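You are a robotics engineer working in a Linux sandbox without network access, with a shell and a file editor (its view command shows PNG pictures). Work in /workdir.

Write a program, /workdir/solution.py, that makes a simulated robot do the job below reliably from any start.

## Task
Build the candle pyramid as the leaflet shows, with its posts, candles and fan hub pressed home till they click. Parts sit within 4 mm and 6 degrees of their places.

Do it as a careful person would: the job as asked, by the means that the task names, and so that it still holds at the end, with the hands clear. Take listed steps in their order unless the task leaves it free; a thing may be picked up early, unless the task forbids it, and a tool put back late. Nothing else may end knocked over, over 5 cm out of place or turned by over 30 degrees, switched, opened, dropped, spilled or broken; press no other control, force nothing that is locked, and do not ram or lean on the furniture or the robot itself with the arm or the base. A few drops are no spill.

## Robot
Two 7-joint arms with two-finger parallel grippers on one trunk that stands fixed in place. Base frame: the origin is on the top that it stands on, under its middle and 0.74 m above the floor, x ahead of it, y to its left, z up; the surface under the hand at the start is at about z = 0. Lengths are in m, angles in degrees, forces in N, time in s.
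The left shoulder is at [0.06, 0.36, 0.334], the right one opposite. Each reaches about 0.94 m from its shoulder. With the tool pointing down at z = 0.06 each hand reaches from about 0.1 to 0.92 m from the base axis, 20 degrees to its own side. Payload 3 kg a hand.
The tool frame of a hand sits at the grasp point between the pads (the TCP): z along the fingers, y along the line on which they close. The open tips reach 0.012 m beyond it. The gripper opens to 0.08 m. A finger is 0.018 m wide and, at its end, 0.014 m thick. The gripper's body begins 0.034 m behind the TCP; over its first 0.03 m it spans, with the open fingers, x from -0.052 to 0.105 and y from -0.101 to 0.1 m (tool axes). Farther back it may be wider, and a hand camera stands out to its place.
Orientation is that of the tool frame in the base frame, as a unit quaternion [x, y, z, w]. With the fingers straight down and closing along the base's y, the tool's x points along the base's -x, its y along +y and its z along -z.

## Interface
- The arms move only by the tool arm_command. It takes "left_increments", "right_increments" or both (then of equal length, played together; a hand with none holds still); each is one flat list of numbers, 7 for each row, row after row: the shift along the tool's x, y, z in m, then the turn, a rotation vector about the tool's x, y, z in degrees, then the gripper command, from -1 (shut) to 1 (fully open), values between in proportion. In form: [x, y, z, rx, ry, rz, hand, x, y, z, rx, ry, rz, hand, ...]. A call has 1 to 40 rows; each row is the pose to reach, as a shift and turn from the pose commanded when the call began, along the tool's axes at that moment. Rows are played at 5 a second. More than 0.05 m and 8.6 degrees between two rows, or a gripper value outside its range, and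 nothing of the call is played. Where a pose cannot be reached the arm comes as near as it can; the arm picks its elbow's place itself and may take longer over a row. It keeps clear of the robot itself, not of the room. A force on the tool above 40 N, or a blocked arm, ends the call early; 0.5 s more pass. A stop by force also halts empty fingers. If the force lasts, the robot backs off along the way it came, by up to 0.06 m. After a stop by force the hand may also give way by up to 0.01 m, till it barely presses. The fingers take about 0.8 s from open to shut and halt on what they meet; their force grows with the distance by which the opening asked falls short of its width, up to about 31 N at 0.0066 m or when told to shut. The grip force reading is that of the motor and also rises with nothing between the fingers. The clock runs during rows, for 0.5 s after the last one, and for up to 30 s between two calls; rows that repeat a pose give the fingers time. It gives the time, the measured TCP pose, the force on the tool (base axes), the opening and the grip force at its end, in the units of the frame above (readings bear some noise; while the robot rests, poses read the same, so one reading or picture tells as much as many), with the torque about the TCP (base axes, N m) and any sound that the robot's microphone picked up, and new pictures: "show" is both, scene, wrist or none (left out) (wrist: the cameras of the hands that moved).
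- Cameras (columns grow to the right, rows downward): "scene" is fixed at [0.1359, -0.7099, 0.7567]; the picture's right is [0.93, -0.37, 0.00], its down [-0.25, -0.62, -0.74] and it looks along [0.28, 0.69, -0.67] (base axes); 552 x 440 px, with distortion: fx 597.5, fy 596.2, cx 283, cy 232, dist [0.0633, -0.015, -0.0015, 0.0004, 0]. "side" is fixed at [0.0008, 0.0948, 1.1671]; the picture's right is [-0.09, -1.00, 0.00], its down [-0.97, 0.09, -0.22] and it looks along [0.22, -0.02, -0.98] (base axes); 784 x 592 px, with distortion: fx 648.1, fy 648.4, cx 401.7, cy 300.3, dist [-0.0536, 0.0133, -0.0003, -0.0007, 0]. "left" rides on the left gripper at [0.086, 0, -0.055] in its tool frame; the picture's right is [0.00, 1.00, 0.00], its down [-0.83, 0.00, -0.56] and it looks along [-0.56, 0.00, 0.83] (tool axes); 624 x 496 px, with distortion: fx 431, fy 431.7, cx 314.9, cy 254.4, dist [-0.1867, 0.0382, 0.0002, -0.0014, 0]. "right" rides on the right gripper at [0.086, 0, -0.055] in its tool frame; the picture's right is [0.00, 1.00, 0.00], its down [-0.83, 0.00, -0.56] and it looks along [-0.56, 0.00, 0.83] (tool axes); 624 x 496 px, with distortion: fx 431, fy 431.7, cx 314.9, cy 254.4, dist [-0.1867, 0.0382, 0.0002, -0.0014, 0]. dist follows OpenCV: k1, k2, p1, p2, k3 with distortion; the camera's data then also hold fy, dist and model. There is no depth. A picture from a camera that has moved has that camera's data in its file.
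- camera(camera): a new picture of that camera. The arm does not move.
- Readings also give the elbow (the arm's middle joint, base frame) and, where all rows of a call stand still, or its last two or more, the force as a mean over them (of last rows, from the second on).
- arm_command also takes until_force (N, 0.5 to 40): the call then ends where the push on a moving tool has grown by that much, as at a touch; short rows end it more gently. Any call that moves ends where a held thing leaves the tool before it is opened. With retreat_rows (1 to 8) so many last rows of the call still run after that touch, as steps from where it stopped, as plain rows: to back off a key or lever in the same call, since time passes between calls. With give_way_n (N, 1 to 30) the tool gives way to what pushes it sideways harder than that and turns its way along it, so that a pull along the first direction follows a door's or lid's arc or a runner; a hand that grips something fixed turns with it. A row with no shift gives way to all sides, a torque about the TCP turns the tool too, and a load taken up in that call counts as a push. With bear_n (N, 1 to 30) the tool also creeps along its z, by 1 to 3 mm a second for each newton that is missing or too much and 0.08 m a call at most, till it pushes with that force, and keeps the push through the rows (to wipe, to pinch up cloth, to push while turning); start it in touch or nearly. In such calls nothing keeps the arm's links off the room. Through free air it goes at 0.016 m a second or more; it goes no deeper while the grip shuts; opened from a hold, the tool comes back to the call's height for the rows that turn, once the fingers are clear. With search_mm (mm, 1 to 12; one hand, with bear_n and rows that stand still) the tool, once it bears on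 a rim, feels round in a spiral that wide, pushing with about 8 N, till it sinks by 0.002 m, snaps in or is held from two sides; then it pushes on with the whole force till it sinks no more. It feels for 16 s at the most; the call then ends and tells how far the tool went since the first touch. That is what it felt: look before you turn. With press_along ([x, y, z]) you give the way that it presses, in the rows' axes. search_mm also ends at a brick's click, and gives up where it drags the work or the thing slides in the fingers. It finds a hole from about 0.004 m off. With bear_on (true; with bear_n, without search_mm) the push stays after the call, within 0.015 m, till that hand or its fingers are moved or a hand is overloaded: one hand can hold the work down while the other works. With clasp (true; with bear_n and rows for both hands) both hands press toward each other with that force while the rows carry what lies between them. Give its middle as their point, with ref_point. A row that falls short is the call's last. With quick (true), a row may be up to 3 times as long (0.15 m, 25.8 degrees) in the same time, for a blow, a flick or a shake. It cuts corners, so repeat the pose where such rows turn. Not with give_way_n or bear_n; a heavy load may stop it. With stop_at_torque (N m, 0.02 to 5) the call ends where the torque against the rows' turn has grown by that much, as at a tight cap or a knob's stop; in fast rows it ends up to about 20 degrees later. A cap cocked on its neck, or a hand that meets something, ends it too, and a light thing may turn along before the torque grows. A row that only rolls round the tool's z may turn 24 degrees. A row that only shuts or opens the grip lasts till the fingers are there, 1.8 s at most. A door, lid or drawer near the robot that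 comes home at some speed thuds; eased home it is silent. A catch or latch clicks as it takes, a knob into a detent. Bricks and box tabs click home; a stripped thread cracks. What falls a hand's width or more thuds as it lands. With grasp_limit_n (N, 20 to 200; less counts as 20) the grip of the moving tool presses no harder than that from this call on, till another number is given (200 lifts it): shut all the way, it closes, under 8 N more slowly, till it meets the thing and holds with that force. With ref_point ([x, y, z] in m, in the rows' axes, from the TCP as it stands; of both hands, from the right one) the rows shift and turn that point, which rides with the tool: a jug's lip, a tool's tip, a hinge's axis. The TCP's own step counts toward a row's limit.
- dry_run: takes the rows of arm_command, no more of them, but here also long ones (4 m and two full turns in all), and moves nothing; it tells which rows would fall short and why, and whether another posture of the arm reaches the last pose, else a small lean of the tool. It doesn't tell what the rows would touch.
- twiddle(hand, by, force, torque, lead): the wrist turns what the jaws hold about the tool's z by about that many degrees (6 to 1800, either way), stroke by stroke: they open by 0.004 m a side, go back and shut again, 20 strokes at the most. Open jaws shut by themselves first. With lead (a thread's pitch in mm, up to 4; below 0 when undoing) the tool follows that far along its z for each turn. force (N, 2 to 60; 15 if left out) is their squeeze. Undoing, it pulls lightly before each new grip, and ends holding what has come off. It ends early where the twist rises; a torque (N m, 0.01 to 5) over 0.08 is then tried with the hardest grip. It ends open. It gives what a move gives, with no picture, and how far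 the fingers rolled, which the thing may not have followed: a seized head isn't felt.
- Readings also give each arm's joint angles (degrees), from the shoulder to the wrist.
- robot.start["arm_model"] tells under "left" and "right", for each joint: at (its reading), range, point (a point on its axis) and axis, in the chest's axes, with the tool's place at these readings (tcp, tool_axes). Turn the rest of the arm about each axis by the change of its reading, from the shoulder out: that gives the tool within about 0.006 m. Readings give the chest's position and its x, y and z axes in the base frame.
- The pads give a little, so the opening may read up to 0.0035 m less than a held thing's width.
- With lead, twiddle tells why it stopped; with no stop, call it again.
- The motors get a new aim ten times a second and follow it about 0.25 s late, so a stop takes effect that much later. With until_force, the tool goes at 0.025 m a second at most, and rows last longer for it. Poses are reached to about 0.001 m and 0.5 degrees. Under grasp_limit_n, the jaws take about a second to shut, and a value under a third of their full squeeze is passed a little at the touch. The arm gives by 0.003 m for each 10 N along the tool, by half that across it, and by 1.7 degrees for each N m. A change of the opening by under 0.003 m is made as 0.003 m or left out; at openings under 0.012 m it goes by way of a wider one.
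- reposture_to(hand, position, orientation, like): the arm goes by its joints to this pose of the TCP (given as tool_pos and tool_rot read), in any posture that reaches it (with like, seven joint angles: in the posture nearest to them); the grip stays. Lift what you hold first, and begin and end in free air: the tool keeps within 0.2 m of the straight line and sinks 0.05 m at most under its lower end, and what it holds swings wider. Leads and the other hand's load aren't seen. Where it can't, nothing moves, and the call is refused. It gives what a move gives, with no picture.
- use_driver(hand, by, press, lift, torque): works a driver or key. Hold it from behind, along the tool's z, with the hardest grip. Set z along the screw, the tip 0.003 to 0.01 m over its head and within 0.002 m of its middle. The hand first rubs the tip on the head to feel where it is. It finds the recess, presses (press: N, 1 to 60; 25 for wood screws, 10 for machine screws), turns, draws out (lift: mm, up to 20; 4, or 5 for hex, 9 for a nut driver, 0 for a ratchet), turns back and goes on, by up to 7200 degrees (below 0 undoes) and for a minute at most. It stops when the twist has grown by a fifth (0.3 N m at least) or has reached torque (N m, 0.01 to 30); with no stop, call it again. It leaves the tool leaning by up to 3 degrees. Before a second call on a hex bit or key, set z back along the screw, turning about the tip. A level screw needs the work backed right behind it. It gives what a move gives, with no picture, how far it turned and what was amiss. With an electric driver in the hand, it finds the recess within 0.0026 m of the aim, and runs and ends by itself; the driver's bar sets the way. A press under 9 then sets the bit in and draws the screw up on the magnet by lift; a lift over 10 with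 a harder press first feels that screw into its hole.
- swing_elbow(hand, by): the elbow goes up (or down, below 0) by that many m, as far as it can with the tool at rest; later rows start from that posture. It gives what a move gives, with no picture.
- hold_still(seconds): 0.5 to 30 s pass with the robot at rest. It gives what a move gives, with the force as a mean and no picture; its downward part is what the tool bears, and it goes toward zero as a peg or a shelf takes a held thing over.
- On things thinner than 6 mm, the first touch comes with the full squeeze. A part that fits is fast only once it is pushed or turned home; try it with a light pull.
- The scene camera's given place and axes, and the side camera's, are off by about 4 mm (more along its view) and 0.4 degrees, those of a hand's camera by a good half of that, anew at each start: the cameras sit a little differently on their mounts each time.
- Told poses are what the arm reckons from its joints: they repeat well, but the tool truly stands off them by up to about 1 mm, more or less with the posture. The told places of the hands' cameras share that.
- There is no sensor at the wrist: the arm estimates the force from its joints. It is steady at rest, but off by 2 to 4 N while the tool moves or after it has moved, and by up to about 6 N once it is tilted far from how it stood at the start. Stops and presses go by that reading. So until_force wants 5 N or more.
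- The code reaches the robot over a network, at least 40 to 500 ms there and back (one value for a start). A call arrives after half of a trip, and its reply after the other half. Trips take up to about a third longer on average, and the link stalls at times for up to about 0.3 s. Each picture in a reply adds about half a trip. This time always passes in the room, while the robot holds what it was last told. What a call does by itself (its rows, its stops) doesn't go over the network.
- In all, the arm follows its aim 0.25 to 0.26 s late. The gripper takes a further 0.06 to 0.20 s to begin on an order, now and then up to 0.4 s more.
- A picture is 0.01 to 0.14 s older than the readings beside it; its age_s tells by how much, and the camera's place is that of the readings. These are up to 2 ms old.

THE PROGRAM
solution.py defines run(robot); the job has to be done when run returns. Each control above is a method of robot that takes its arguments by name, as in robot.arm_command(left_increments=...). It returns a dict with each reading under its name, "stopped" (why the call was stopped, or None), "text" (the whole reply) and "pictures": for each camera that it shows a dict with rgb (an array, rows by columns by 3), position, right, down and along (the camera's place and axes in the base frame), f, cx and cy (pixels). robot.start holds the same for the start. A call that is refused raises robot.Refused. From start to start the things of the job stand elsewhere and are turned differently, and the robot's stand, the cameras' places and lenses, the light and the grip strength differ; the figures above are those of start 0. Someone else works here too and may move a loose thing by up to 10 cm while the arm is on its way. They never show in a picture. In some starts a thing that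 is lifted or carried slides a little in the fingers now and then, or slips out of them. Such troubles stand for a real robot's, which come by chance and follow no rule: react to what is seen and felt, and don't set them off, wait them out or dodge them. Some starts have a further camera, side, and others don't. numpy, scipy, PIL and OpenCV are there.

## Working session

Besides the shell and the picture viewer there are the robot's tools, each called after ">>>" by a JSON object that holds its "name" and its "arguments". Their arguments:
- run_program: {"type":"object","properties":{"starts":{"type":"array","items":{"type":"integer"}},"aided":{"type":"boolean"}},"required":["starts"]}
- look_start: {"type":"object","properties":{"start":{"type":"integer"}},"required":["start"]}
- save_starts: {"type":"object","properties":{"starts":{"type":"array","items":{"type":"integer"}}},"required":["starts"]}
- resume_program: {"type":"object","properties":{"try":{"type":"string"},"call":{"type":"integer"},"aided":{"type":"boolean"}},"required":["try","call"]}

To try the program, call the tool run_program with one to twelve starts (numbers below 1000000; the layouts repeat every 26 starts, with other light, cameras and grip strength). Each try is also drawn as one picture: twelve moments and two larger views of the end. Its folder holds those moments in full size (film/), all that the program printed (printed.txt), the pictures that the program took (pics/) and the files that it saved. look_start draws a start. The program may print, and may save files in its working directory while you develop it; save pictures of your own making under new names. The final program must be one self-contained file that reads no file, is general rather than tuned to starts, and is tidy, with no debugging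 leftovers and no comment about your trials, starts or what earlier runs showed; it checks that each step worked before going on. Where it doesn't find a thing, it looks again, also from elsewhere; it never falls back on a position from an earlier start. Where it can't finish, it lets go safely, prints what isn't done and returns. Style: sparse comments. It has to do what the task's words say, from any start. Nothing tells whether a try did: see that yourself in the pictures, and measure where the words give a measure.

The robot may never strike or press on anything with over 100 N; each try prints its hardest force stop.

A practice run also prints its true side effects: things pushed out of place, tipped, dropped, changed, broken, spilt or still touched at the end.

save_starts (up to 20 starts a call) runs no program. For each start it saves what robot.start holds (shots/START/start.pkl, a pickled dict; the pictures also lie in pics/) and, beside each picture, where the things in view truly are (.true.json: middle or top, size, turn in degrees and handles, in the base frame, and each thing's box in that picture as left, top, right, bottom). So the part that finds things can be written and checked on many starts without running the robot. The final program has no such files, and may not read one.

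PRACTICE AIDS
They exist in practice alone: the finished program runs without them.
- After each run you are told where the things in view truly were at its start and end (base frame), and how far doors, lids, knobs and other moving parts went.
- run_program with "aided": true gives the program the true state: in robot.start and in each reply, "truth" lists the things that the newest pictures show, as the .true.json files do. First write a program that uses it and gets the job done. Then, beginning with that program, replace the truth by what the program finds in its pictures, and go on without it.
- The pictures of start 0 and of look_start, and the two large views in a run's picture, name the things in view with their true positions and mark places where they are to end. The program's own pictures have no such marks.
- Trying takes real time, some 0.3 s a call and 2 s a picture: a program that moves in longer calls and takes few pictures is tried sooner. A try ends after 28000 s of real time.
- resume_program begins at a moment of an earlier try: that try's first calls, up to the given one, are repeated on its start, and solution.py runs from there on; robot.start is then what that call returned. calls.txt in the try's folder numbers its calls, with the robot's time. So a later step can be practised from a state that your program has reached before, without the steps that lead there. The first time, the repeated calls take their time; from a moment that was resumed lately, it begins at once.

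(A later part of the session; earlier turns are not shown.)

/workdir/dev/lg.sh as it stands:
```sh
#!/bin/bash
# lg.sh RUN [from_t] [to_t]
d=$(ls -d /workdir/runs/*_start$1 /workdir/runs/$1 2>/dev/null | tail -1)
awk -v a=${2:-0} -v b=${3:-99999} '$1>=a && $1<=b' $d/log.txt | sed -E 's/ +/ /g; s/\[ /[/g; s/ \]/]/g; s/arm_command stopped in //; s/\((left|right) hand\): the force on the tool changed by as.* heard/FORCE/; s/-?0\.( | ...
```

>>> {"name": "run_program", "arguments": {"starts": [133,134,135,137,140,142,143,145,148,151,152,155]}}

```text
start 133: the program ran to its end; ended at 2068 s after 670 calls; force stops 1, the hardest at 40 N; side effects: none; picture: runs/025_start133/film.png
truly, at the start (base frame, m): pyramid base middle [0.401, 0.013, 0.011], turned -97.0 degrees; tree turntable middle [0.212, 0.268, 0.1], turned 86.0 degrees; three-armed bridge middle [0.425, 0.48, 0.011], turned -111.0 degrees; fan vane middle [0.309, -0.2, 0.008], turned -158.0 degrees; fan vane middle [0.542, -0.191, 0.008], turned -115.0 degrees; fan vane middle [0.188, -0.181, 0.008], turned 117.0 degrees; fan vane middle [0.339, -0.361, 0.008], turned 59.0 degrees; fan vane middle [0.236, -0.335, 0.008], turned -112.0 degrees; fan vane middle [0.487, -0.331, 0.008], turned -155.0 degrees; turned post middle [0.389, 0.307, 0.085], turned -95.0 degrees; turned post middle [0.385, 0.257, 0.085], turned -95.0 degrees; turned post middle [0.381, 0.207, 0.085], turned -95.0 degrees; candle middle [0.34, 0.311, 0.049], turned -95.0 degrees; candle middle [0.335, 0.262, 0.049], turned -95.0 degrees; candle middle [0.331, 0.212, 0.049], turned -95.0 degrees; fan hub middle [0.152, 0.038, 0.027], turned 145.0 degrees
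truly, at the end (base frame, m): pyramid base middle [0.4, 0.013, 0.011], turned -97.0 degrees; tree turntable middle [0.4, 0.014, 0.104], turned 119.0 degrees; three-armed bridge middle [0.391, 0.001, 0.158], turned 143.0 degrees; fan vane middle [0.435, 0.071, 0.211], turned 59.0 degrees; fan vane middle [0.332, 0.014, 0.211], turned 179.0 degrees; fan vane middle [0.365, -0.044, 0.211], turned -121.0 degrees; fan vane middle [0.367, 0.072, 0.211], turned 119.0 degrees; fan vane middle [0.467, 0.012, 0.211], turned -1.0 degrees; fan vane middle [0.432, -0.046, 0.211], turned -61.0 degrees; turned post middle [0.377, 0.069, 0.085], turned -67.0 degrees; turned post middle [0.363, -0.034, 0.085], turned -156.0 degrees; turned post middle [0.459, 0.006, 0.085], turned -37.0 degrees; candle middle [0.449, 0.079, 0.049], turned 7.0 degrees; candle middle [0.318, 0.024, 0.049], turned -157.0 degrees; candle middle [0.431, -0.062, 0.049], turned -67.0 degrees; fan hub middle [0.4, 0.013, 0.217], turned -61.0 degrees
Setback: the base is not where it was.
Setback: the base is not where it was.
Setback: the rack is not where it was.
Setback: the rack is not where it was.
Setback: the turntable was laid down, since it could not be fitted as it was held.
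Setback: the bridge slid in the fingers.
Setback: the vane did not go in.
The pyramid is built.

start 134: the program ran to its end; ended at 1679 s after 570 calls; force stops 0; side effects: none; picture: runs/025_start134/film.png
truly, at the start (base frame, m): pyramid base middle [0.448, 0.076, 0.011], turned 90.0 degrees; tree turntable middle [0.755, -0.098, 0.1], turned -72.0 degrees; three-armed bridge middle [0.53, -0.409, 0.011], turned -16.0 degrees; fan vane middle [0.669, 0.266, 0.008], turned -59.0 degrees; fan vane middle [0.418, 0.471, 0.008], turned 172.0 degrees; fan vane middle [0.341, 0.405, 0.008], turned -94.0 degrees; fan vane middle [0.625, 0.404, 0.008], turned 5.0 degrees; fan vane middle [0.451, 0.267, 0.008], turned 0.0 degrees; fan vane middle [0.292, 0.299, 0.008], turned 162.0 degrees; turned post middle [0.493, -0.25, 0.085], turned 101.0 degrees; turned post middle [0.484, -0.201, 0.085], turned 101.0 degrees; turned post middle [0.474, -0.152, 0.085], turned 101.0 degrees; candle middle [0.543, -0.24, 0.049], turned 101.0 degrees; candle middle [0.533, -0.191, 0.049], turned 101.0 degrees; candle middle [0.523, -0.142, 0.049], turned 101.0 degrees; fan hub middle [0.718, 0.056, 0.027], turned -78.0 degrees
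truly, at the end (base frame, m): pyramid base middle [0.447, 0.077, 0.011], turned 90.0 degrees; tree turntable middle [0.447, 0.077, 0.104], turned -31.0 degrees; three-armed bridge middle [0.433, 0.077, 0.158], turned 90.0 degrees; fan vane middle [0.448, 0.009, 0.211], turned -90.0 degrees; fan vane middle [0.389, 0.11, 0.211], turned 150.0 degrees; fan vane middle [0.389, 0.043, 0.211], turned -150.0 degrees; fan vane middle [0.506, 0.044, 0.211], turned -30.0 degrees; fan vane middle [0.505, 0.111, 0.211], turned 30.0 degrees; fan vane middle [0.447, 0.144, 0.211], turned 90.0 degrees; turned post middle [0.476, 0.025, 0.085], turned 90.0 degrees; turned post middle [0.477, 0.129, 0.085], turned 29.0 degrees; turned post middle [0.387, 0.077, 0.085], turned -150.0 degrees; candle middle [0.405, 0.006, 0.049], turned 149.0 degrees; candle middle [0.529, 0.076, 0.049], turned -150.0 degrees; candle middle [0.406, 0.148, 0.049], turned 120.0 degrees; fan hub middle [0.447, 0.077, 0.217], turned -90.0 degrees
Setback: the vane slid in the fingers.
Setback: the vane slid in the fingers.
The pyramid is built.

start 135: the program ran to its end; ended at 11122 s after 4732 calls; force stops 0; side effects: none; picture: runs/025_start135/film.png
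truly, at the start (base frame, m): pyramid base middle [0.483, 0.052, 0.011], turned 114.0 degrees; tree turntable middle [0.401, -0.232, 0.104], turned 122.0 degrees; three-armed bridge middle [0.312, -0.414, 0.011], turned -169.0 degrees; fan vane middle [0.691, 0.144, 0.008], turned -162.0 degrees; fan vane middle [0.638, 0.372, 0.008], turned 109.0 degrees; fan vane middle [0.314, 0.293, 0.008], turned 78.0 degrees; fan vane middle [0.666, 0.256, 0.008], turned -36.0 degrees; fan vane middle [0.479, 0.36, 0.03], turned 67.0 degrees; fan vane middle [0.37, 0.459, 0.008], turned -52.0 degrees; turned post middle [0.49, -0.264, 0.085], turned 102.0 degrees; turned post middle [0.479, -0.215, 0.085], turned 102.0 degrees; turned post middle [0.469, -0.166, 0.085], turned 102.0 degrees; candle middle [0.539, -0.254, 0.049], turned 102.0 degrees; candle middle [0.528, -0.205, 0.049], turned 102.0 degrees; candle middle [0.518, -0.156, 0.049], turned 102.0 degrees; fan hub middle [0.686, -0.008, 0.027], turned 31.0 degrees
truly, at the end (base frame, m): pyramid base middle [0.483, 0.051, 0.011], turned 114.0 degrees; tree turntable middle [0.482, 0.052, 0.104], turned -126.0 degrees; three-armed bridge middle [0.494, 0.043, 0.158], turned -126.0 degrees; fan vane middle [0.415, 0.059, 0.211], turned 174.0 degrees; fan vane middle [0.455, 0.114, 0.21], turned 114.0 degrees; fan vane middle [0.314, 0.293, 0.008], turned 78.0 degrees; fan vane middle [0.549, 0.045, 0.211], turned -6.0 degrees; fan vane middle [0.606, 0.549, 0.008], turned 5.0 degrees; fan vane middle [0.37, 0.459, 0.008], turned -52.0 degrees; turned post middle [0.489, 0.111, 0.085], turned 113.0 degrees; turned post middle [0.531, 0.015, 0.085], turned -36.0 degrees; turned post middle [0.428, 0.027, 0.085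], turned -36.0 degrees; candle middle [0.473, -0.03, 0.049], turned 158.0 degrees; candle middle [0.558, 0.084, 0.049], turned -126.0 degrees; candle middle [0.417, 0.1, 0.049], turned 143.0 degrees; fan hub middle [0.482, 0.052, 0.217], turned 54.0 degrees
Setback: the base is not where it was.
Setback: the base is nowhere to be seen.
Setback: the base is nowhere to be seen.
Setback: the base is nowhere to be seen.
Setback: the base is nowhere to be seen.
Setback: the base is nowhere to be seen.
Setback: the base is nowhere to be seen.
Setback: the base is nowhere to be seen.
Setback: the base is nowhere to be seen.
Setback: the base is nowhere to be seen.
Setback: the base is nowhere to be seen.
Setback: the base is nowhere to be seen.
Setback: the base is nowhere to be seen.
Setback: the base is nowhere to be seen.
Setback: the base is nowhere to be seen.
Setback: the base is nowhere to be seen.
Setback: the base is nowhere to be seen.
Setback: the base is nowhere to be seen.
Setback: the base is nowhere to be seen.
Setback: the base is nowhere to be seen.
Setback: the base is nowhere to be seen.
Setback: the base is nowhere to be seen.
Setback: the base is nowhere to be seen.
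Setback: the base is nowhere to be seen.
Setback: the base is nowhere to be seen.
Setback: the base is nowhere to be seen.
Setback: the base is nowhere to be seen.
Setback: the base is nowhere to be seen.
Setback: the base is nowhere to be seen.
Setback: the base is nowhere to be seen.
Setback: the base is nowhere to be seen.
Setback: the base is nowhere to be seen.
Setback: the base is nowhere to be seen.
Setback: the base is nowhere to be seen.
Setback: the base is nowhere to be seen.
Setback: the base is nowhere to be seen.
Setback: the base is nowhere to be seen.
Setback: the base is nowhere to be seen.
Setback: the base is nowhere to be seen.
Setback: the base is nowhere to be seen.
Setback: the vane slid in the fingers.
Setback: the vane was laid down, since it could not be fitted as it was held.
Not fitted: vane, vane, vane.

start 137: the program ran to its end; ended at 1370 s after 474 calls; force stops 0; side effects: none; picture: runs/025_start137/film.png
truly, at the start (base frame, m): pyramid base middle [0.349, -0.008, 0.011], turned -86.0 degrees; tree turntable middle [0.337, 0.206, 0.104], turned -68.0 degrees; three-armed bridge middle [0.348, 0.424, 0.011], turned -81.0 degrees; fan vane middle [0.178, -0.051, 0.008], turned 102.0 degrees; fan vane middle [0.521, -0.37, 0.008], turned 77.0 degrees; fan vane middle [0.528, -0.179, 0.008], turned -3.0 degrees; fan vane middle [0.305, -0.365, 0.008], turned -19.0 degrees; fan vane middle [0.385, -0.337, 0.03], turned -90.0 degrees; fan vane middle [0.395, -0.191, 0.008], turned -119.0 degrees; turned post middle [0.255, 0.253, 0.085], turned -88.0 degrees; turned post middle [0.257, 0.203, 0.085], turned -88.0 degrees; turned post middle [0.259, 0.153, 0.085], turned -88.0 degrees; candle middle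 [0.205, 0.251, 0.049], turned -88.0 degrees; candle middle [0.207, 0.201, 0.049], turned -88.0 degrees; candle middle [0.209, 0.151, 0.049], turned -88.0 degrees; fan hub middle [0.202, -0.218, 0.027], turned -39.0 degrees
truly, at the end (base frame, m): pyramid base middle [0.351, -0.009, 0.011], turned -85.0 degrees; tree turntable middle [0.351, -0.009, 0.104], turned -55.0 degrees; three-armed bridge middle [0.366, -0.008, 0.158], turned -85.0 degrees; fan vane middle [0.358, -0.077, 0.21], turned -85.0 degrees; fan vane middle [0.412, -0.039, 0.211], turned -25.0 degrees; fan vane middle [0.29, 0.018, 0.211], turned 155.0 degrees; fan vane middle [0.406, 0.029, 0.211], turned 35.0 degrees; fan vane middle [0.345, 0.057, 0.211], turned 95.0 degrees; fan vane middle [0.297, -0.049, 0.211], turned -145.0 degrees; turned post middle [0.411, -0.004, 0.085], turned 95.0 degrees; turned post middle [0.325, -0.063, 0.085], turned 155.0 degrees; turned post middle [0.317, 0.041, 0.085], turned -25.0 degrees; candle middle [0.386, 0.066, 0.049], turned 19.0 degrees; candle middle [0.398, -0.076, 0.049], turned -55.0 degrees; candle middle [0.269, -0.015, 0.049], turned 154.0 degrees; fan hub middle [0.351, -0.01, 0.217], turned -85.0 degrees
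The pyramid is built.

start 140: the simulator could not run this start; take another

start 142: the program did not end by itself; ended at 132 s after 59 calls; force stops 0; side effects: none; picture: runs/025_start142/film.png
truly, at the start (base frame, m): pyramid base middle [0.29, 0.489, 0.011], turned 92.0 degrees; tree turntable middle [0.331, 0.688, 0.104], turned -73.0 degrees; three-armed bridge middle [0.584, 0.927, 0.011], turned -6.0 degrees; fan vane middle [0.214, 0.191, 0.008], turned -69.0 degrees; fan vane middle [0.49, 0.255, 0.009], turned 96.0 degrees; fan vane middle [0.55, 0.234, 0.008], turned 84.0 degrees; fan vane middle [0.288, 0.123, 0.008], turned -94.0 degrees; fan vane middle [0.363, 0.176, 0.03], turned -88.0 degrees; fan vane middle [0.521, 0.118, 0.008], turned -39.0 degrees; turned post middle [0.254, 0.743, 0.085], turned -93.0 degrees; turned post middle [0.251, 0.693, 0.085], turned -93.0 degrees; turned post middle [0.248, 0.643, 0.085], turned -93.0 degrees; candle middle [0.204, 0.746, 0.049], turned -93.0 degrees; candle middle [0.201, 0.696, 0.049], turned -93.0 degrees; candle middle [0.198, 0.646, 0.049], turned -93.0 degrees; fan hub middle [0.284, 0.326, 0.027], turned -107.0 degrees
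truly, at the end (base frame, m): pyramid base middle [0.29, 0.489, 0.011], turned 92.0 degrees; tree turntable middle [0.331, 0.688, 0.104], turned -73.0 degrees; three-armed bridge middle [0.584, 0.927, 0.011], turned -6.0 degrees; fan vane middle [0.214, 0.191, 0.008], turned -69.0 degrees; fan vane middle [0.49, 0.255, 0.009], turned 96.0 degrees; fan vane middle [0.55, 0.234, 0.008], turned 84.0 degrees; fan vane middle [0.288, 0.123, 0.008], turned -94.0 degrees; fan vane middle [0.363, 0.176, 0.03], turned -88.0 degrees; fan vane middle [0.521, 0.118, 0.008], turned -39.0 degrees; turned post middle [0.254, 0.743, 0.085], turned -93.0 degrees; turned post middle [0.251, 0.693, 0.085], turned -93.0 degrees; turned post middle [0.248, 0.643, 0.085], turned -93.0 degrees; candle middle [0.204, 0.746, 0.049], turned -93.0 degrees; candle middle [0.201, 0.696, 0.049], turned -93.0 degrees; candle middle [0.198, 0.646, 0.049], turned -93.0 degrees; fan hub middle [0.284, 0.326, 0.027], turned -107.0 degrees

start 143: the program did not end by itself; ended at 105 s after 57 calls; force stops 0; side effects: none; picture: runs/025_start143/film.png
truly, at the start (base frame, m): pyramid base middle [0.367, 0.117, 0.011], turned -173.0 degrees; tree turntable middle [0.378, 0.36, 0.104], turned -62.0 degrees; three-armed bridge middle [0.506, 0.546, 0.011], turned 147.0 degrees; fan vane middle [0.3, -0.322, 0.008], turned 76.0 degrees; fan vane middle [0.464, -0.069, 0.03], turned 75.0 degrees; fan vane middle [0.6, -0.106, 0.008], turned -57.0 degrees; fan vane middle [0.194, -0.079, 0.008], turned -39.0 degrees; fan vane middle [0.423, -0.185, 0.008], turned -9.0 degrees; fan vane middle [0.542, -0.262, 0.008], turned -134.0 degrees; turned post middle [0.291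, 0.399, 0.085], turned -82.0 degrees; turned post middle [0.298, 0.349, 0.085], turned -82.0 degrees; turned post middle [0.305, 0.299, 0.085], turned -82.0 degrees; candle middle [0.242, 0.392, 0.049], turned -82.0 degrees; candle middle [0.249, 0.342, 0.049], turned -82.0 degrees; candle middle [0.256, 0.293, 0.049], turned -82.0 degrees; fan hub middle [0.184, -0.24, 0.027], turned -175.0 degrees
truly, at the end (base frame, m): pyramid base middle [0.367, 0.117, 0.011], turned -173.0 degrees; tree turntable middle [0.378, 0.36, 0.104], turned -62.0 degrees; three-armed bridge middle [0.506, 0.546, 0.011], turned 147.0 degrees; fan vane middle [0.3, -0.322, 0.008], turned 76.0 degrees; fan vane middle [0.464, -0.069, 0.03], turned 75.0 degrees; fan vane middle [0.6, -0.106, 0.008], turned -57.0 degrees; fan vane middle [0.194, -0.079, 0.008], turned -39.0 degrees; fan vane middle [0.423, -0.185, 0.008], turned -9.0 degrees; fan vane middle [0.542, -0.262, 0.008], turned -134.0 degrees; turned post middle [0.291, 0.399, 0.085], turned -82.0 degrees; turned post middle [0.298, 0.349, 0.085], turned -82.0 degrees; turned post middle [0.305, 0.299, 0.085], turned -82.0 degrees; candle middle [0.242, 0.392, 0.049], turned -82.0 degrees; candle middle [0.249, 0.342, 0.049], turned -82.0 degrees; candle middle [0.256, 0.293, 0.049], turned -82.0 degrees; fan hub middle [0.184, -0.24, 0.027], turned -175.0 degrees

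start 145: the program ran to its end; ended at 9552 s after 3983 calls; force stops 0; side effects: none; picture: runs/025_start145/film.png
truly, at the start (base frame, m): pyramid base middle [0.522, 0.022, 0.011], turned -13.0 degrees; tree turntable middle [0.482, -0.211, 0.104], turned 108.0 degrees; three-armed bridge middle [0.555, -0.408, 0.011], turned 48.0 degrees; fan vane middle [0.496, 0.21, 0.008], turned 8.0 degrees; fan vane middle [0.642, 0.346, 0.008], turned 163.0 degrees; fan vane middle [0.395, 0.263, 0.03], turned -90.0 degrees; fan vane middle [0.563, 0.461, 0.008], turned 26.0 degrees; fan vane middle [0.312, 0.312, 0.008], turned -119.0 degrees; fan vane middle [0.316, 0.44, 0.008], turned 170.0 degrees; turned post middle [0.56, -0.264, 0.085], turned 88.0 degrees; turned post middle [0.562, -0.214, 0.085], turned 88.0 degrees; turned post middle [0.563, -0.164, 0.085], turned 88.0 degrees; candle middle [0.61, -0.265, 0.049], turned 88.0 degrees; candle middle [0.612, -0.215, 0.049], turned 88.0 degrees; candle middle [0.613, -0.166, 0.049], turned 88.0 degrees; fan hub middle [0.456, 0.418, 0.027], turned -91.0 degrees
truly, at the end (base frame, m): pyramid base middle [0.522, 0.021, 0.011], turned -13.0 degrees; tree turntable middle [0.522, 0.021, 0.104], turned 18.0 degrees; three-armed bridge middle [0.526, 0.035, 0.158], turned -13.0 degrees; fan vane middle [0.496, 0.21, 0.008], turned 8.0 degrees; fan vane middle [0.642, 0.346, 0.008], turned 163.0 degrees; fan vane middle [0.395, 0.263, 0.03], turned -90.0 degrees; fan vane middle [0.554, 0.59, 0.008], turned -178.0 degrees; fan vane middle [0.312, 0.312, 0.008], turned -119.0 degrees; fan vane middle [0.316, 0.44, 0.008], turned 170.0 degrees; turned post middle [0.535, 0.08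, 0.085], turned 48.0 degrees; turned post middle [0.566, -0.02, 0.085], turned -12.0 degrees; turned post middle [0.465, 0.003, 0.085], turned -42.0 degrees; candle middle [0.504, -0.059, 0.049], turned 122.0 degrees; candle middle [0.6, 0.046, 0.049], turned -132.0 degrees; candle middle [0.462, 0.076, 0.049], turned -12.0 degrees; fan hub middle [0.523, 0.021, 0.217], turned -132.0 degrees
Setback: the bridge is not where it was.
Setback: the base is not where it was.
Setback: the base is nowhere to be seen.
Setback: the base is nowhere to be seen.
Setback: the base is nowhere to be seen.
Setback: the base is nowhere to be seen.
Setback: the base is nowhere to be seen.
Setback: the base is nowhere to be seen.
Setback: the base is nowhere to be seen.
Setback: the base is nowhere to be seen.
Setback: the base is nowhere to be seen.
Setback: the base is nowhere to be seen.
Setback: the base is nowhere to be seen.
Setback: the base is nowhere to be seen.
Setback: the base is nowhere to be seen.
Setback: the base is nowhere to be seen.
Setback: the base is nowhere to be seen.
Setback: the base is nowhere to be seen.
Setback: the base is nowhere to be seen.
Setback: the base is nowhere to be seen.
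Setback: the base is nowhere to be seen.
Setback: the base is nowhere to be seen.
Setback: the base is nowhere to be seen.
Setback: the base is nowhere to be seen.
Setback: the base is nowhere to be seen.
Setback: the base is nowhere to be seen.
Setback: the base is nowhere to be seen.
Setback: the base is nowhere to be seen.
Setback: the base is nowhere to be seen.
Setback: the base is nowhere to be seen.
Setback: the base is nowhere to be seen.
Setback: the base is nowhere to be seen.
Setback: the base is nowhere to be seen.
Setback: the base is nowhere to be seen.
Setback: the base is nowhere to be seen.
Setback: the base is nowhere to be seen.
Setback: the base is nowhere to be seen.
Setback: the base is nowhere to be seen.
Setback: the base is nowhere to be seen.
Setback: the vane was laid down, since it could not be fitted as it was held.
Not fitted: vane, vane, vane, vane, vane, vane.

start 148: the program ran to its end; ended at 1292 s after 533 calls; force stops 2, the hardest at 40 N; side effects: none; picture: runs/025_start148/film.png
truly, at the start (base frame, m): pyramid base middle [0.49, -0.05, 0.011], turned 90.0 degrees; tree turntable middle [0.514, -0.387, 0.09], turned 20.0 degrees; three-armed bridge middle [0.4, -0.473, 0.011], turned -175.0 degrees; fan vane middle [0.437, 0.321, 0.008], turned 84.0 degrees; fan vane middle [0.346, 0.112, 0.008], turned -163.0 degrees; fan vane middle [0.325, 0.288, 0.008], turned -120.0 degrees; fan vane middle [0.504, 0.111, 0.008], turned -92.0 degrees; fan vane middle [0.644, 0.116, 0.008], turned 178.0 degrees; fan vane middle [0.621, 0.274, 0.008], turned 176.0 degrees; turned post middle [0.62, -0.316, 0.085], turned 78.0 degrees; turned post middle [0.631, -0.267, 0.085], turned 78.0 degrees;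 turned post middle [0.641, -0.218, 0.085], turned 78.0 degrees; candle middle [0.669, -0.326, 0.049], turned 78.0 degrees; candle middle [0.68, -0.277, 0.049], turned 78.0 degrees; candle middle [0.69, -0.228, 0.049], turned 78.0 degrees; fan hub middle [0.692, -0.082, 0.027], turned 143.0 degrees
truly, at the end (base frame, m): pyramid base middle [0.49, -0.05, 0.011], turned 90.0 degrees; tree turntable middle [0.491, -0.05, 0.104], turned 1.0 degrees; three-armed bridge middle [0.498, -0.062, 0.158], turned -150.0 degrees; fan vane middle [0.457, 0.009, 0.211], turned 120.0 degrees; fan vane middle [0.457, -0.108, 0.211], turned -120.0 degrees; fan vane middle [0.558, -0.049, 0.211], turned 0.0 degrees; fan vane middle [0.525, -0.108, 0.211], turned -60.0 degrees; fan vane middle [0.524, 0.009, 0.211], turned 60.0 degrees; fan vane middle [0.424, -0.05, 0.211], turned -180.0 degrees; turned post middle [0.52, 0.002, 0.085], turned 120.0 degrees; turned post middle [0.521, -0.102, 0.085], turned 30.0 degrees; turned post middle [0.43, -0.05, 0.085], turned -179.0 degrees; candle middle [0.45, -0.121, 0.049], turned 91.0 degrees; candle middle [0.449, 0.021, 0.049], turned 14.0 degrees; candle middle [0.572, -0.049, 0.049], turned -149.0 degrees; fan hub middle [0.491, -0.05, 0.217], turned 60.0 degrees
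The pyramid is built.

start 151: the simulator could not run this start; take another

start 152: the simulator could not run this start; take another

start 155: the program did not end by itself; ended at 962 s after 349 calls; force stops 0; side effects: cp vane holder on the floor; cp vane holder was pushed out of place; cp vane4 is still touched; picture: runs/025_start155/film.png
truly, at the start (base frame, m): pyramid base middle [0.516, 0.068, 0.011], turned 87.0 degrees; tree turntable middle [0.471, -0.153, 0.104], turned 102.0 degrees; three-armed bridge middle [0.417, -0.376, 0.011], turned 111.0 degrees; fan vane middle [0.661, 0.317, 0.008], turned -7.0 degrees; fan vane middle [0.365, 0.466, 0.008], turned 169.0 degrees; fan vane middle [0.314, 0.341, 0.008], turned -57.0 degrees; fan vane middle [0.699, 0.055, 0.008], turned -78.0 degrees; fan vane middle [0.414, 0.287, 0.03], turned 93.0 degrees; fan vane middle [0.549, 0.482, 0.008], turned 123.0 degrees; turned post middle [0.544, -0.213, 0.085], turned 82.0 degrees; turned post middle [0.551, -0.164, 0.085], turned 82.0 degrees; turned post middle [0.557, -0.114, 0.085], turned 82.0 degrees; candle middle [0.594, -0.22, 0.049], turned 82.0 degrees; candle middle [0.6, -0.17, 0.049], turned 82.0 degrees; candle middle [0.607, -0.121, 0.049], turned 82.0 degrees; fan hub middle [0.792, 0.127, 0.027], turned -86.0 degrees
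truly, at the end (base frame, m): pyramid base middle [0.519, 0.069, 0.011], turned 85.0 degrees; tree turntable middle [0.52, 0.068, 0.104], turned 33.0 degrees; three-armed bridge middle [0.526, 0.055, 0.158], turned -155.0 degrees; fan vane middle [0.661, 0.317, 0.008], turned -7.0 degrees; fan vane middle [0.365, 0.466, 0.008], turned 169.0 degrees; fan vane middle [0.314, 0.341, 0.008], turned -57.0 degrees; fan vane middle [0.471, 0.422, 0.008], turned -119.0 degrees; fan vane middle [0.363, -0.701, 0.461], turned -31.0 degrees; fan vane middle [0.58, 0.038, 0.21], turned -27.0 degrees; turned post middle [0.553, 0.118, 0.085], turned 75.0 degrees; turned post middle [0.544, 0.014, 0.085], turned -35.0 degrees; turned post middle [0.459, 0.074, 0.085], turned 175.0 degrees; candle middle [0.601, 0.062, 0.049], turned -154.0 degrees; candle middle [0.484, 0.143, 0.049], turned -20.0 degrees; candle middle [0.472, 0.001, 0.049], turned 71.0 degrees; fan hub middle [0.521, 0.068, 0.217], turned -147.0 degrees
Setback: the vane slid in the fingers.
Setback: the vane slid in the fingers.
Setback: the base is not where it was.
```

```bash
cd /workdir; free -m; nproc; for s in 140 142 143 151 152 155; do echo == $s; ls runs/025_start$s | head -5 | tr '\n' ' '; cat runs/025_start$s/printed.txt | tail -5; tail -3 runs/025_start$s/log.txt | cut -c1-200; done; dmesg 2>/dev/null | tail -5; cat /sys/fs/cgroup/memory.max /sys/fs/cgroup/memory.events /sys/fs/cgroup/memory.peak 2>/dev/null
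```

```text
               total        used        free      shared  buff/cache   available
Mem:            3984         568        2789          13         871        3416
Swap:              0           0           0
2
== 140
fence.pkl fits.pkl log.txt pics printed.txt  148.4 c70 snap 25 r res [-0.1  0.2  0.8 -0.1  0.   0.1] q [ 18   8  -2 144   8  70  31]
 152.3 c72 snap 26 r res [-0.4 -0.3  0.1 -0.  -0.  -0.2] q [-11  23   5 135  19  81  -9]
 152.3 c72   f4 inspect vane [25, 26] q0.69  d [ 0.1  0.2 -0.   0.4 -0.9 -0.3] -> [ 248.1 -228.8   11.2] [-60.9  -6.  -18.2]
== 142
calls.txt fence.pkl film film.png fits.pkl  129.1 c57 snap 21 l res [-0.9  0.7 -0.5 -0.2  0.1  0. ] q [-48 -10  -8 131   2  74 -29]
 131.3 c59 snap 22 l res [-0.3  0.1  0.2 -0.1 -0.1  0.2] q [-24  13  -2 112 -31  92 -49]
 131.3 c59   f0 inspect turntable [21, 22] q0.70  d [-0.3  2.  -0.4  0.   0.2  0.1] -> [331.2 689.    4.4] [46.6 -0.2  0.1]
== 143
calls.txt film film.png log.txt pics  100.6 c53 snap 21 r res [-0.3 -0.8  1.1 -0.1  0.2  0. ] q [-40   5  11 107 -29  70 -29]
 103.2 c55 snap 22 r res [ 0.5 -0.1  0.7  0.1  0.   0.1] q [ 17  14   1  94 -33  74 -59]
 105.1 c57 snap 23 r res [ 0.4 -0.4  1.2 -0.   0.   0.1] q [ 37  21   2  76  -7 107 -39]
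== 151
fence.pkl fits.pkl log.txt pics printed.txt  159.2 c77 take TAKE post right cost 1.1 grasp [  0.  -0. 134.] [-30.   0. 180.] open 27 to base
 179.3 c80 snap 27 r res [-0.8  0.9 -0.1 -0.1  0.1 -0.1] q [ 47  35  23  90 -16  58  15]
 179.3 c80   f9 check_there rack [27] q0.52  d [-1.8 -1.5  0.6 -0.2 -0.1 -0. ] -> [344.  227.1  -0.2] [-89.9   0.2  -0. ]
== 152
log.txt pics printed.txt s000.pkl s001.pkl   71.6 c35 snap 13 l res [ 0.3  0.2  0.  -0.1 -0.1  0.1] q [ 38  22  -6 114   4  58 -79]
  78.1 c37 snap 14 l res [-0.4 -0.2 -0.   0.  -0.   0.3] q [ 22  31   5 102  18  69  99]
  81.4 c39 snap 15 l res [-0.6  0.1  0.2  0.   0.  -0.3] q [ 21  11  19 134  -8  35  91]
== 155
calls.txt fence.pkl film film.png fits.pkl Setback: the vane slid in the fingers.
Setback: the vane slid in the fingers.
Setback: the base is not where it was.
 947.8 c344 snap 99 l res [-0.4 -0.6  0.2 -0.   0.3  0.1] q [ 37  18   4  97 -18  59 -69]
 951.1 c346 snap 100 l res [ 0.3 -0.4  0.1  0.3 -0.2  0. ] q [  16   32   13   83    7   56 -138]
 959.2 c349 snap 101 l res [ 0.3 -0.2 -0.4 -0.1 -0.1  0.1] q [ 40 -62  40 164  32  71  52]
```

```bash
cd /workdir
for s in 135 145; do echo == $s; n=$(grep -n "base is not where" runs/025_start$s/log.txt | head -1 | cut -d: -f1); dev/lg.sh 025_start$s | sed -n "$((n-14)),$((n+16))p"; done
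```

```text
== 135
 948.7 c326 f115 check_seat hub [91] q0.71 d [0.1 0.4 0.4 0.4 -0.1 0.5] -> [481.8 52.4 189.9] [53.9 0.2 -0.1]
 948.7 c326 f116 check_fitted vane [91] q0.62 d [0.1 -0.3 -0.2 0.8 2. 0.3] -> [472.7 73.7 207.7] [114.3 2.2 0.9]
 948.7 c326 take TAKE vane left cost 2.0 grasp [7.2 0 17.] [180 0 180] open 24 to hub
 965.2 c329 snap 92 l res [0.1 0.3 0.5 0.1 -0.1 0.2] q [-18 6 21 155 -1 21 71]
 965.2 c329 f117 check_there holder [92] q0.61 d [-0.4 -0.2 0.2 0.1 -0.1 0.1] -> [455.5 303. 1.1] [157.5 -0.1 0.1]
 965.2 c329 f118 check_there vane [92] q0.70 d [1.1 0 0.1 0.1 -0.8 0] -> [462.8 320.7 25.1] [67.5 1.3 0.2]
 989.5 c335 snap 93 l res [-0.5 0.6 -0.1 -0.1 0 -0.1] q [-11 7 15 155 -8 18 78]
 989.5 c335 f119 hold vane [93] q0.43 d [-0.3 0.4 0.8 2.6 -0.9 -0.1] -> pad [0.9 -0.2 2.2] pitch -0.9 roll 2.6 w 12.2
 989.5 c335 put PUT vane cost 2.0 [495.3 71. 207.9] [53.9 0.2 -0.1]
 996.2 c338 snap 94 l res [0.1 0.4 -0.3 -0.1 0.1 -0.1] q [-62 -52 80 124 56 76 48]
 996.2 c338 f120 hold vane [94] q0.43 d [0.5 0.6 0.2 0.4 -0.7 0] -> pad [0.8 -0.2 2.2] pitch -1.6 roll 2.9 w 12.2
 996.2 c338 f121 <genexpr> hub [94] q0.19 REJECTED d [0 0.3 0.5 -0.2 0.2 0.1] -> [481.5 52.5 190.4] [54.1 0.3 -0.3]
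 996.2 c338 f122 <genexpr> hub [94] q0.21 REJECTED d [0.1 0.1 0 -0.1 0.2 60] -> [481.7 52.5 189.9] [113.9 0.4 0.1]
 996.2 c338 f123 check_seat hub [94] q0.36 d [0.1 0.2 -0.2 0.2 -0.1 0.1] -> [481.6 52.6 189.7] [54.1 0.1 0]
 996.2 c338 SETBACK the base is not where it was
1003.9 c339 find_again FIND base [482.1 50.8 0.1] [113.6 -0.1 0.1]
1007.5 c340 f124 inspect base [] q0.00 REJECTED d [0 0 0 0 0 0] -> [482.1 50.8 0.1] [113.6 -0.1 0.1]
1012.9 c342 snap 95 r res [0.1 -0.7 0.4 0.2 0.1 0] q [32 -10 3 130 14 69 11]
1016.9 c344 snap 96 r res [0.5 0.5 0.5 0.2 -0.1 -0.2] q [43 28 2 79 -16 93 -78]
1022.0 c346 snap 97 r res [0 0.1 0.5 0 -0.1 0.2] q [50 31 18 81 -16 100 62]
1026.5 c348 snap 98 r res [0.8 -0.3 0 0 0 0.1] q [28 -7 -7 131 14 66 -49]
1030.7 c350 snap 99 r res [0.5 0 0.7 0.1 -0.1 -0.1] q [23 -7 16 126 -6 66 -49]
1034.0 c352 snap 100 r res [0.6 0.6 0.5 0.1 0 0] q [43 34 -8 72 -2 89 -119]
1037.1 c354 snap 101 r res [0.1 0.6 0.1 0 0 0] q [45 39 -11 64 -2 76 -98]
1037.1 c355 ! reposture_to None heard thud F [1.6, -0.1, 0.5] z 0.3274
1042.7 c356 snap 102 r res [-0.2 -0.8 0.1 -0.1 -0.1 0] q [44 30 -2 75 7 81 41]
1046.0 c358 snap 103 r res [-0.6 -1. 0 0.1 0 0.1] q [47 20 6 92 13 72 31]
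1050.5 c360 snap 104 r res [1.2 0.4 0 0.1 -0.2 0] q [32 31 16 80 -2 69 -89]
1058.9 c362 f125 inspect base [] q0.00 REJECTED d [0 0 0 0 0 0] -> [482.4 50.8 -0.1] [113.6 -0.1 0]
1065.1 c365 snap 105 l res [0.4 0.6 0.1 -0.1 0 0.1] q [40 -62 40 164 32 71 52]
1067.0 c367 snap 106 l res [0.3 0.5 0.2 -0.1 0 0.1] q [40 -62 40 164 32 71 52]
== 145
 878.4 c332 snap 95 l res [0.3 -0.6 0.6 0.1 0.1 -0.1] q [1 33 -18 104 -12 66 -39]
 881.9 c334 snap 96 l res [-0.8 -0.3 0 0.1 0 0] q [-11 42 -10 87 -8 79 -99]
 881.9 c334 f105 inspect vane [95, 96] q0.58 d [-0.1 -0.8 -3.3 -8.9 -0.3 -1.] -> [516.6 609.5 11.1] [-30.9 10.1 -27.1]
 881.9 c334 take TAKE vane left cost 0.9 grasp [7.2 -2.4 16.6] [0 0 -159.6] open 28 to hub
 891.1 c337 snap 97 l res [-0.1 0.5 -0.1 -0.1 0.1 0.2] q [22 40 -49 118 33 51 102]
 891.1 c337 f106 check_there vane [97] q0.64 d [-0.1 0 -0.1 -0.2 -0.1 0] -> [516.5 609.6 11.] [-30.9 9.9 -27.4]
 900.1 c342 snap 98 l res [-0.3 0.4 0.4 0 0 -0.2] q [21 39 -48 121 33 49 101]
 900.1 c342 f107 hold vane [98] q0.62 d [0.6 -0.2 -0.5 -0.8 -2.7 0] -> pad [0.2 -0.1 2.6] pitch 2.7 roll 0.8 w 11.8
 900.1 c342 put PUT vane cost 0.6 [507.2 4.7 207.8] [-132.1 -0.4 0.1]
 908.4 c345 snap 99 l res [0.6 0.5 0.4 0 -0.1 0] q [-4 7 45 118 -9 56 94]
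 908.4 c345 f108 hold vane [99] q0.60 d [0.4 -0.1 0.3 0.4 0.3 0] -> pad [0.4 0 2.3] pitch 2.4 roll 0.3 w 11.8
 908.4 c345 f109 <genexpr> hub [99] q0.00 REJECTED d [0 0 -0.2 0.4 -0.1 0] -> [522.6 21.7 189.5] [-12.1 0 0]
 908.4 c345 f110 <genexpr> hub [99] q0.00 REJECTED d [0 0 -0.2 0.4 -0.1 0] -> [522.6 21.7 189.5] [-12.1 0 0]
 908.4 c345 f111 check_seat hub [99] q0.00 REJECTED d [0 0 -0.2 0.4 -0.1 0] -> [522.6 21.7 189.5] [-12.1 0 0]
 908.4 c345 SETBACK the base is not where it was
 912.7 c346 find_again FIND base [522. 21.4 0.4] [107.7 -0.1 0]
 918.4 c348 f112 inspect base [] q0.00 REJECTED d [0 0 0 0 0 0] -> [522. 21.4 0.4] [107.7 -0.1 0]
 926.1 c350 snap 100 r res [-1.1 0 0.1 0.2 0 0.3] q [32 -10 2 130 14 69 11]
 930.6 c352 snap 101 r res [-0.5 1.1 -0.1 0 -0.1 0] q [36 13 7 102 13 72 101]
 933.9 c354 snap 102 r res [-0.6 1.1 -0.5 0 0.1 0.1] q [4 38 1 86 45 104 41]
 937.5 c356 snap 103 r res [-1. -0.3 0.2 -0.2 0 -0.2] q [32 -11 31 134 -10 64 41]
 952.7 c358 f113 inspect base [] q0.00 REJECTED d [0 0 0 0 0 0] -> [523.2 20.6 0.1] [107.4 0 0.1]
 958.0 c360 snap 104 r res [-1.2 -0.5 0 -0.1 -0.1 0] q [33 -10 1 130 14 69 11]
 962.0 c362 snap 105 r res [-0.4 1.2 -0.6 0.2 -0.2 0.1] q [37 13 6 102 13 73 101]
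 970.3 c364 f114 inspect base [] q0.00 REJECTED d [0 0 0 0 0 0] -> [523.1 20.6 0.1] [107.4 0 0.2]
 975.8 c367 snap 106 r res [0 -0.6 0.9 0.1 0.2 0] q [37 18 4 97 -18 58 -69]
 980.2 c369 snap 107 r res [0.5 0.3 0.6 -0.1 0.2 0] q [44 36 11 73 -33 62 -148]
 987.5 c371 f115 inspect base [] q0.00 REJECTED d [0 0 0 0 0 0] -> [523.2 20.6 0.2] [107.4 0 0.1]
 991.5 c373 snap 108 r res [-0.9 -0.4 -0.5 0.1 -0.2 0.1] q [-8 7 17 112 21 74 12]
 996.1 c375 snap 109 r res [-0.7 0.3 0 0 -0.2 0] q [12 29 17 79 4 83 90]
1005.3 c377 f116 inspect base [] q0.00 REJECTED d [0 0 0 0 0 0] -> [523.4 20.7 0.1] [107.5 0 0]
```

```bash
cd /workdir && dev/lg.sh 025_start155 | tail -42; du -sh runs/025*; df -h /workdir | tail -1
```

```text
 809.4 c296 snap 83 l res [-0.3 -0.1 -0.1 0.3 0.1 0.1] q [-16 7 46 118 -2 60 -123]
 809.4 c296 f92 hold vane [83] q0.66 d [0.2 0.2 -0.6 0.7 -0.4 -0.2] -> pad [0.7 -0.2 1.9] pitch 3.8 roll -1.1 w 11.5
 809.4 c296 f93 <genexpr> hub [83] q0.83 d [-1. -0.1 -0.5 -0.2 -0.1 0] -> [515.6 69.1 189.7] [26.5 0 0]
 809.4 c296 f94 check_seat hub [83] q0.84 d [-0.2 0 -0.2 0 0 0.2] -> [515.5 69. 189.5] [26.6 0 0]
 815.7 c299 snap 84 l res [-0.2 -0.1 0.2 0.1 0 0] q [-14 11 44 122 -5 51 -120]
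 815.7 c299 f95 hold vane [84] q0.63 d [-0.6 -0.3 -0.5 -0.6 0.2 0] -> pad [0.3 -0.3 2.1] pitch 3.5 roll -0.5 w 11.5
 815.7 c299 f96 <genexpr> hub [84] q0.70 d [1. 0.1 0.6 0.1 0 -0.1] -> [516.3 69.5 190.1] [26.5 0 0.1]
 815.7 c299 f97 check_seat hub [84] q0.71 d [0 0 0 0 0 0] -> [516.3 69.5 190.1] [26.5 0 0.1]
 819.8 c300 off [0.9 -0.2 0.9 -0.1 0.1 0.2] F [-0.4 -0.5 3.1] w 11.5
 824.0 c303 snap 85 l res [-0.4 0 0.2 0 -0.2 -0.1] q [-15 7 45 118 -2 59 -123]
 824.0 c303 f98 <genexpr> hub [85] q0.64 d [1. -0.1 0.1 0.1 0.7 -0.6] -> [517.2 69.9 190.2] [25.9 0.7 0.2]
 824.0 c303 f99 check_seat hub [85] q0.75 d [0 0 0.1 -0.1 -0.3 0.7] -> [517.3 69.9 190.3] [26.6 0.3 0.1]
 824.0 c303 f100 check_fitted vane [85] q0.62 d [0.2 -0.2 -0.3 0.6 1.7 0.2] -> [538.2 80.1 207.8] [26.8 2.1 0.7]
 824.0 c303 take TAKE vane right cost 0.8 grasp [7.2 0 17.] [180 0 180] open 24 to hub
 868.5 c309 snap 86 r res [-0.4 -0.6 -0.4 0.1 -0.2 0.1] q [46 47 18 85 -18 53 -23]
 868.5 c309 f101 check_there holder [86] q0.54 d [0.6 -0.6 -0.2 -0.1 0.1 0] -> [418.4 226.1 0.9] [3.1 0.1 0]
 868.5 c309 f102 check_there vane [86] q0.64 d [1. 0 0.1 0.2 -0.7 -0.1] -> [417.4 245.1 25.] [93.1 1.3 0.3]
 881.2 c315 snap 87 r res [-0.6 -0.6 0.7 -0.1 0 0] q [44 47 18 88 -17 48 -24]
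 881.2 c315 f103 hold vane [87] q0.46 d [0.9 -0.2 0.8 2.3 -0.7 -0.1] -> pad [0.6 -0.2 2.1] pitch -0.7 roll 2.4 w 12.2
 881.2 c315 put PUT vane cost 0.2 [518.7 92.8 208.3] [86.6 0.1 0.4]
 886.3 c318 snap 88 r res [-0.9 -0.5 -1.5 0.1 -0.2 -0.2] q [46 19 0 98 -2 62 -40]
 886.3 c318 f104 hold vane [88] q0.35 d [1.6 -0.5 -1.7 -0.2 -1.1 0.1] -> pad [-0.5 -0.1 4.] pitch -1.6 roll 2.2 w 11.9
 886.3 c318 f105 <genexpr> hub [88] q0.07 REJECTED d [2.3 0.8 -0.6 -0.1 -0.3 -6.] -> [518.9 71.6 189.6] [20.6 0 0]
 886.3 c318 f106 <genexpr> hub [88] q0.10 REJECTED d [-1.3 -1.5 -0.8 -0.4 0 140.2] -> [516.8 67.9 189.4] [166.8 0 0]
 886.3 c318 f107 check_seat hub [88] q0.08 REJECTED d [-0.5 -1.5 -1.3 -0.2 -0.3 0.7] -> [517.5 68.3 188.9] [27.3 0 0]
 886.3 c318 SETBACK the base is not where it was
 894.5 c319 find_again FIND base [515.9 70.1 1.2] [86.9 -0.2 0.1]
 900.4 c321 f108 inspect base [] q0.00 REJECTED d [0 0 0 0 0 0] -> [515.9 70.1 1.2] [86.9 -0.2 0.1]
 907.4 c324 snap 89 l res [0 -0.8 0.6 -0.1 0.1 0.2] q [34 19 -1 92 16 94 31]
 910.8 c326 snap 90 l res [-0.3 0.2 -0.2 -0.1 -0.1 0] q [32 -7 -10 131 14 66 -49]
 914.5 c328 snap 91 l res [-0.2 0.1 -0.2 0.2 0 -0.1] q [42 35 -8 72 -2 89 -119]
 919.8 c330 snap 92 l res [0.2 -0.9 0.1 -0.1 0.3 0] q [31 -11 32 134 -10 64 41]
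 923.3 c332 snap 93 l res [0 -0.3 -0.4 -0.1 0 0.1] q [24 -7 21 126 10 68 40]
 925.9 c334 snap 94 l res [-0.6 0.3 0.2 -0.1 -0.1 0] q [4 27 20 90 28 87 81]
 929.4 c336 snap 95 l res [-0.3 -0.5 0.3 -0.2 0.1 -0.2] q [15 22 18 89 -4 86 51]
 931.8 c338 snap 96 l res [-0.5 0.1 0 -0.1 0.2 0] q [-6 30 6 84 30 96 21]
 931.8 c339 ! reposture_to None heard thud F [1.3, 0.1, -1.1] z 0.257
 939.0 c340 snap 97 l res [-0.3 0.5 -0.1 -0.2 -0.1 -0.1] q [-39 16 14 114 25 99 -9]
 943.6 c342 snap 98 l res [0.5 -0.1 0.1 0 0.2 0.2] q [3 21 0 95 -4 95 -79]
 947.8 c344 snap 99 l res [-0.4 -0.6 0.2 0 0.3 0.1] q [37 18 4 97 -18 59 -69]
 951.1 c346 snap 100 l res [0.3 -0.4 0.1 0.3 -0.2 0] q [16 32 13 83 7 56 -138]
 959.2 c349 snap 101 l res [0.3 -0.2 -0.4 -0.1 -0.1 0.1] q [40 -62 40 164 32 71 52]
132M	runs/025_start133
114M	runs/025_start134
1.4G	runs/025_start135
94M	runs/025_start137
26M	runs/025_start140
23M	runs/025_start142
26M	runs/025_start143
1.3G	runs/025_start145
117M	runs/025_start148
23M	runs/025_start151
16M	runs/025_start152
82M	runs/025_start155
/dev/vda        252G  8.2G   73G  11% /
```

```bash
cd /workdir && cat dev/vf.py | head -50; cat dev/mont.py | head -20; ls dev
```

```text
# vf.py RUN item...   item = fit index | sN (whole shot)
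import sys; sys.path.insert(0,'/workdir/dev')
from viz import *
ims=[]; run=rundir(sys.argv[1]); S=400
for a in sys.argv[2:]:
    if a[0]=='r': run=rundir(a[1:]); continue
    if a[0]=='s':
        im=cv2.resize(shot_of(run,int(a[1:])).rgb[::-1,::-1,::-1],(S,S*496//624),interpolation=cv2.INTER_AREA); ims.append(label(cv2.copyMakeBorder(im,0,S-len(im),0,0,0),a)); continue
    f=fit_of(run,int(a))
    for s in f['shots'][-2:]: ims.append(label(overlay(s,[(f['shape'],f['out'])],S,pad=25,blockers=f['blockers']),f"f{a} s{s.n} q{f['q']:.2f}"))
sheet(ims,4 if len(ims)>6 or len(ims)==4 else 3)
import pickle,cv2,numpy as np,sys,os
d=sys.argv[1]; names=sys.argv[2:]
ims=[]
for n in names:
    f=f'{d}/{n}.pkl'
    if not os.path.exists(f): continue
    im=np.ascontiguousarray(pickle.load(open(f,'rb'))['rgb'][::-1,::-1,::-1]); cv2.putText(im,n,(10,480),0,0.7,(0,0,255),2); ims.append(im)
c=3 if len(ims)>4 or len(ims)==3 else 2
while len(ims)%c: ims.append(ims[0]*0)
cv2.imwrite('/workdir/v/m.png',np.vstack([np.hstack(ims[i:i+c]) for i in range(0,len(ims),c)]))
around.sh
ba.py
drop.py
e1.py
e2.py
e3.py
e4.py
e5.py
e6.py
e7.py
e8.py
e9.py
ed.py
hooks.py
lg.sh
lint.py
mkres.py
mont.py
offs.py
optpost.py
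optshape.py
prof.py
rect.py
res.py
rooms
sol.py
src_022
src_025
st.py
t1.py
t2.py
t_hold.py
t_plan.py
t_ref.py
t_relay.py
t_survey.py
t_sv.py
t_why.py
t_x2.py
t_x3.py
tmp_a.py
top.py
tri.py
vballs.py
vchart.py
vf.py
vi.py
viz.py
x0.py
x1.py
x2.py
xlib.py
```

```bash
cd /workdir && python dev/vf.py 025_start135 s92 s93 s94 r025_start155 s86 s87 s88 r025_start145 s98 s99
```

```text
(no output)
```

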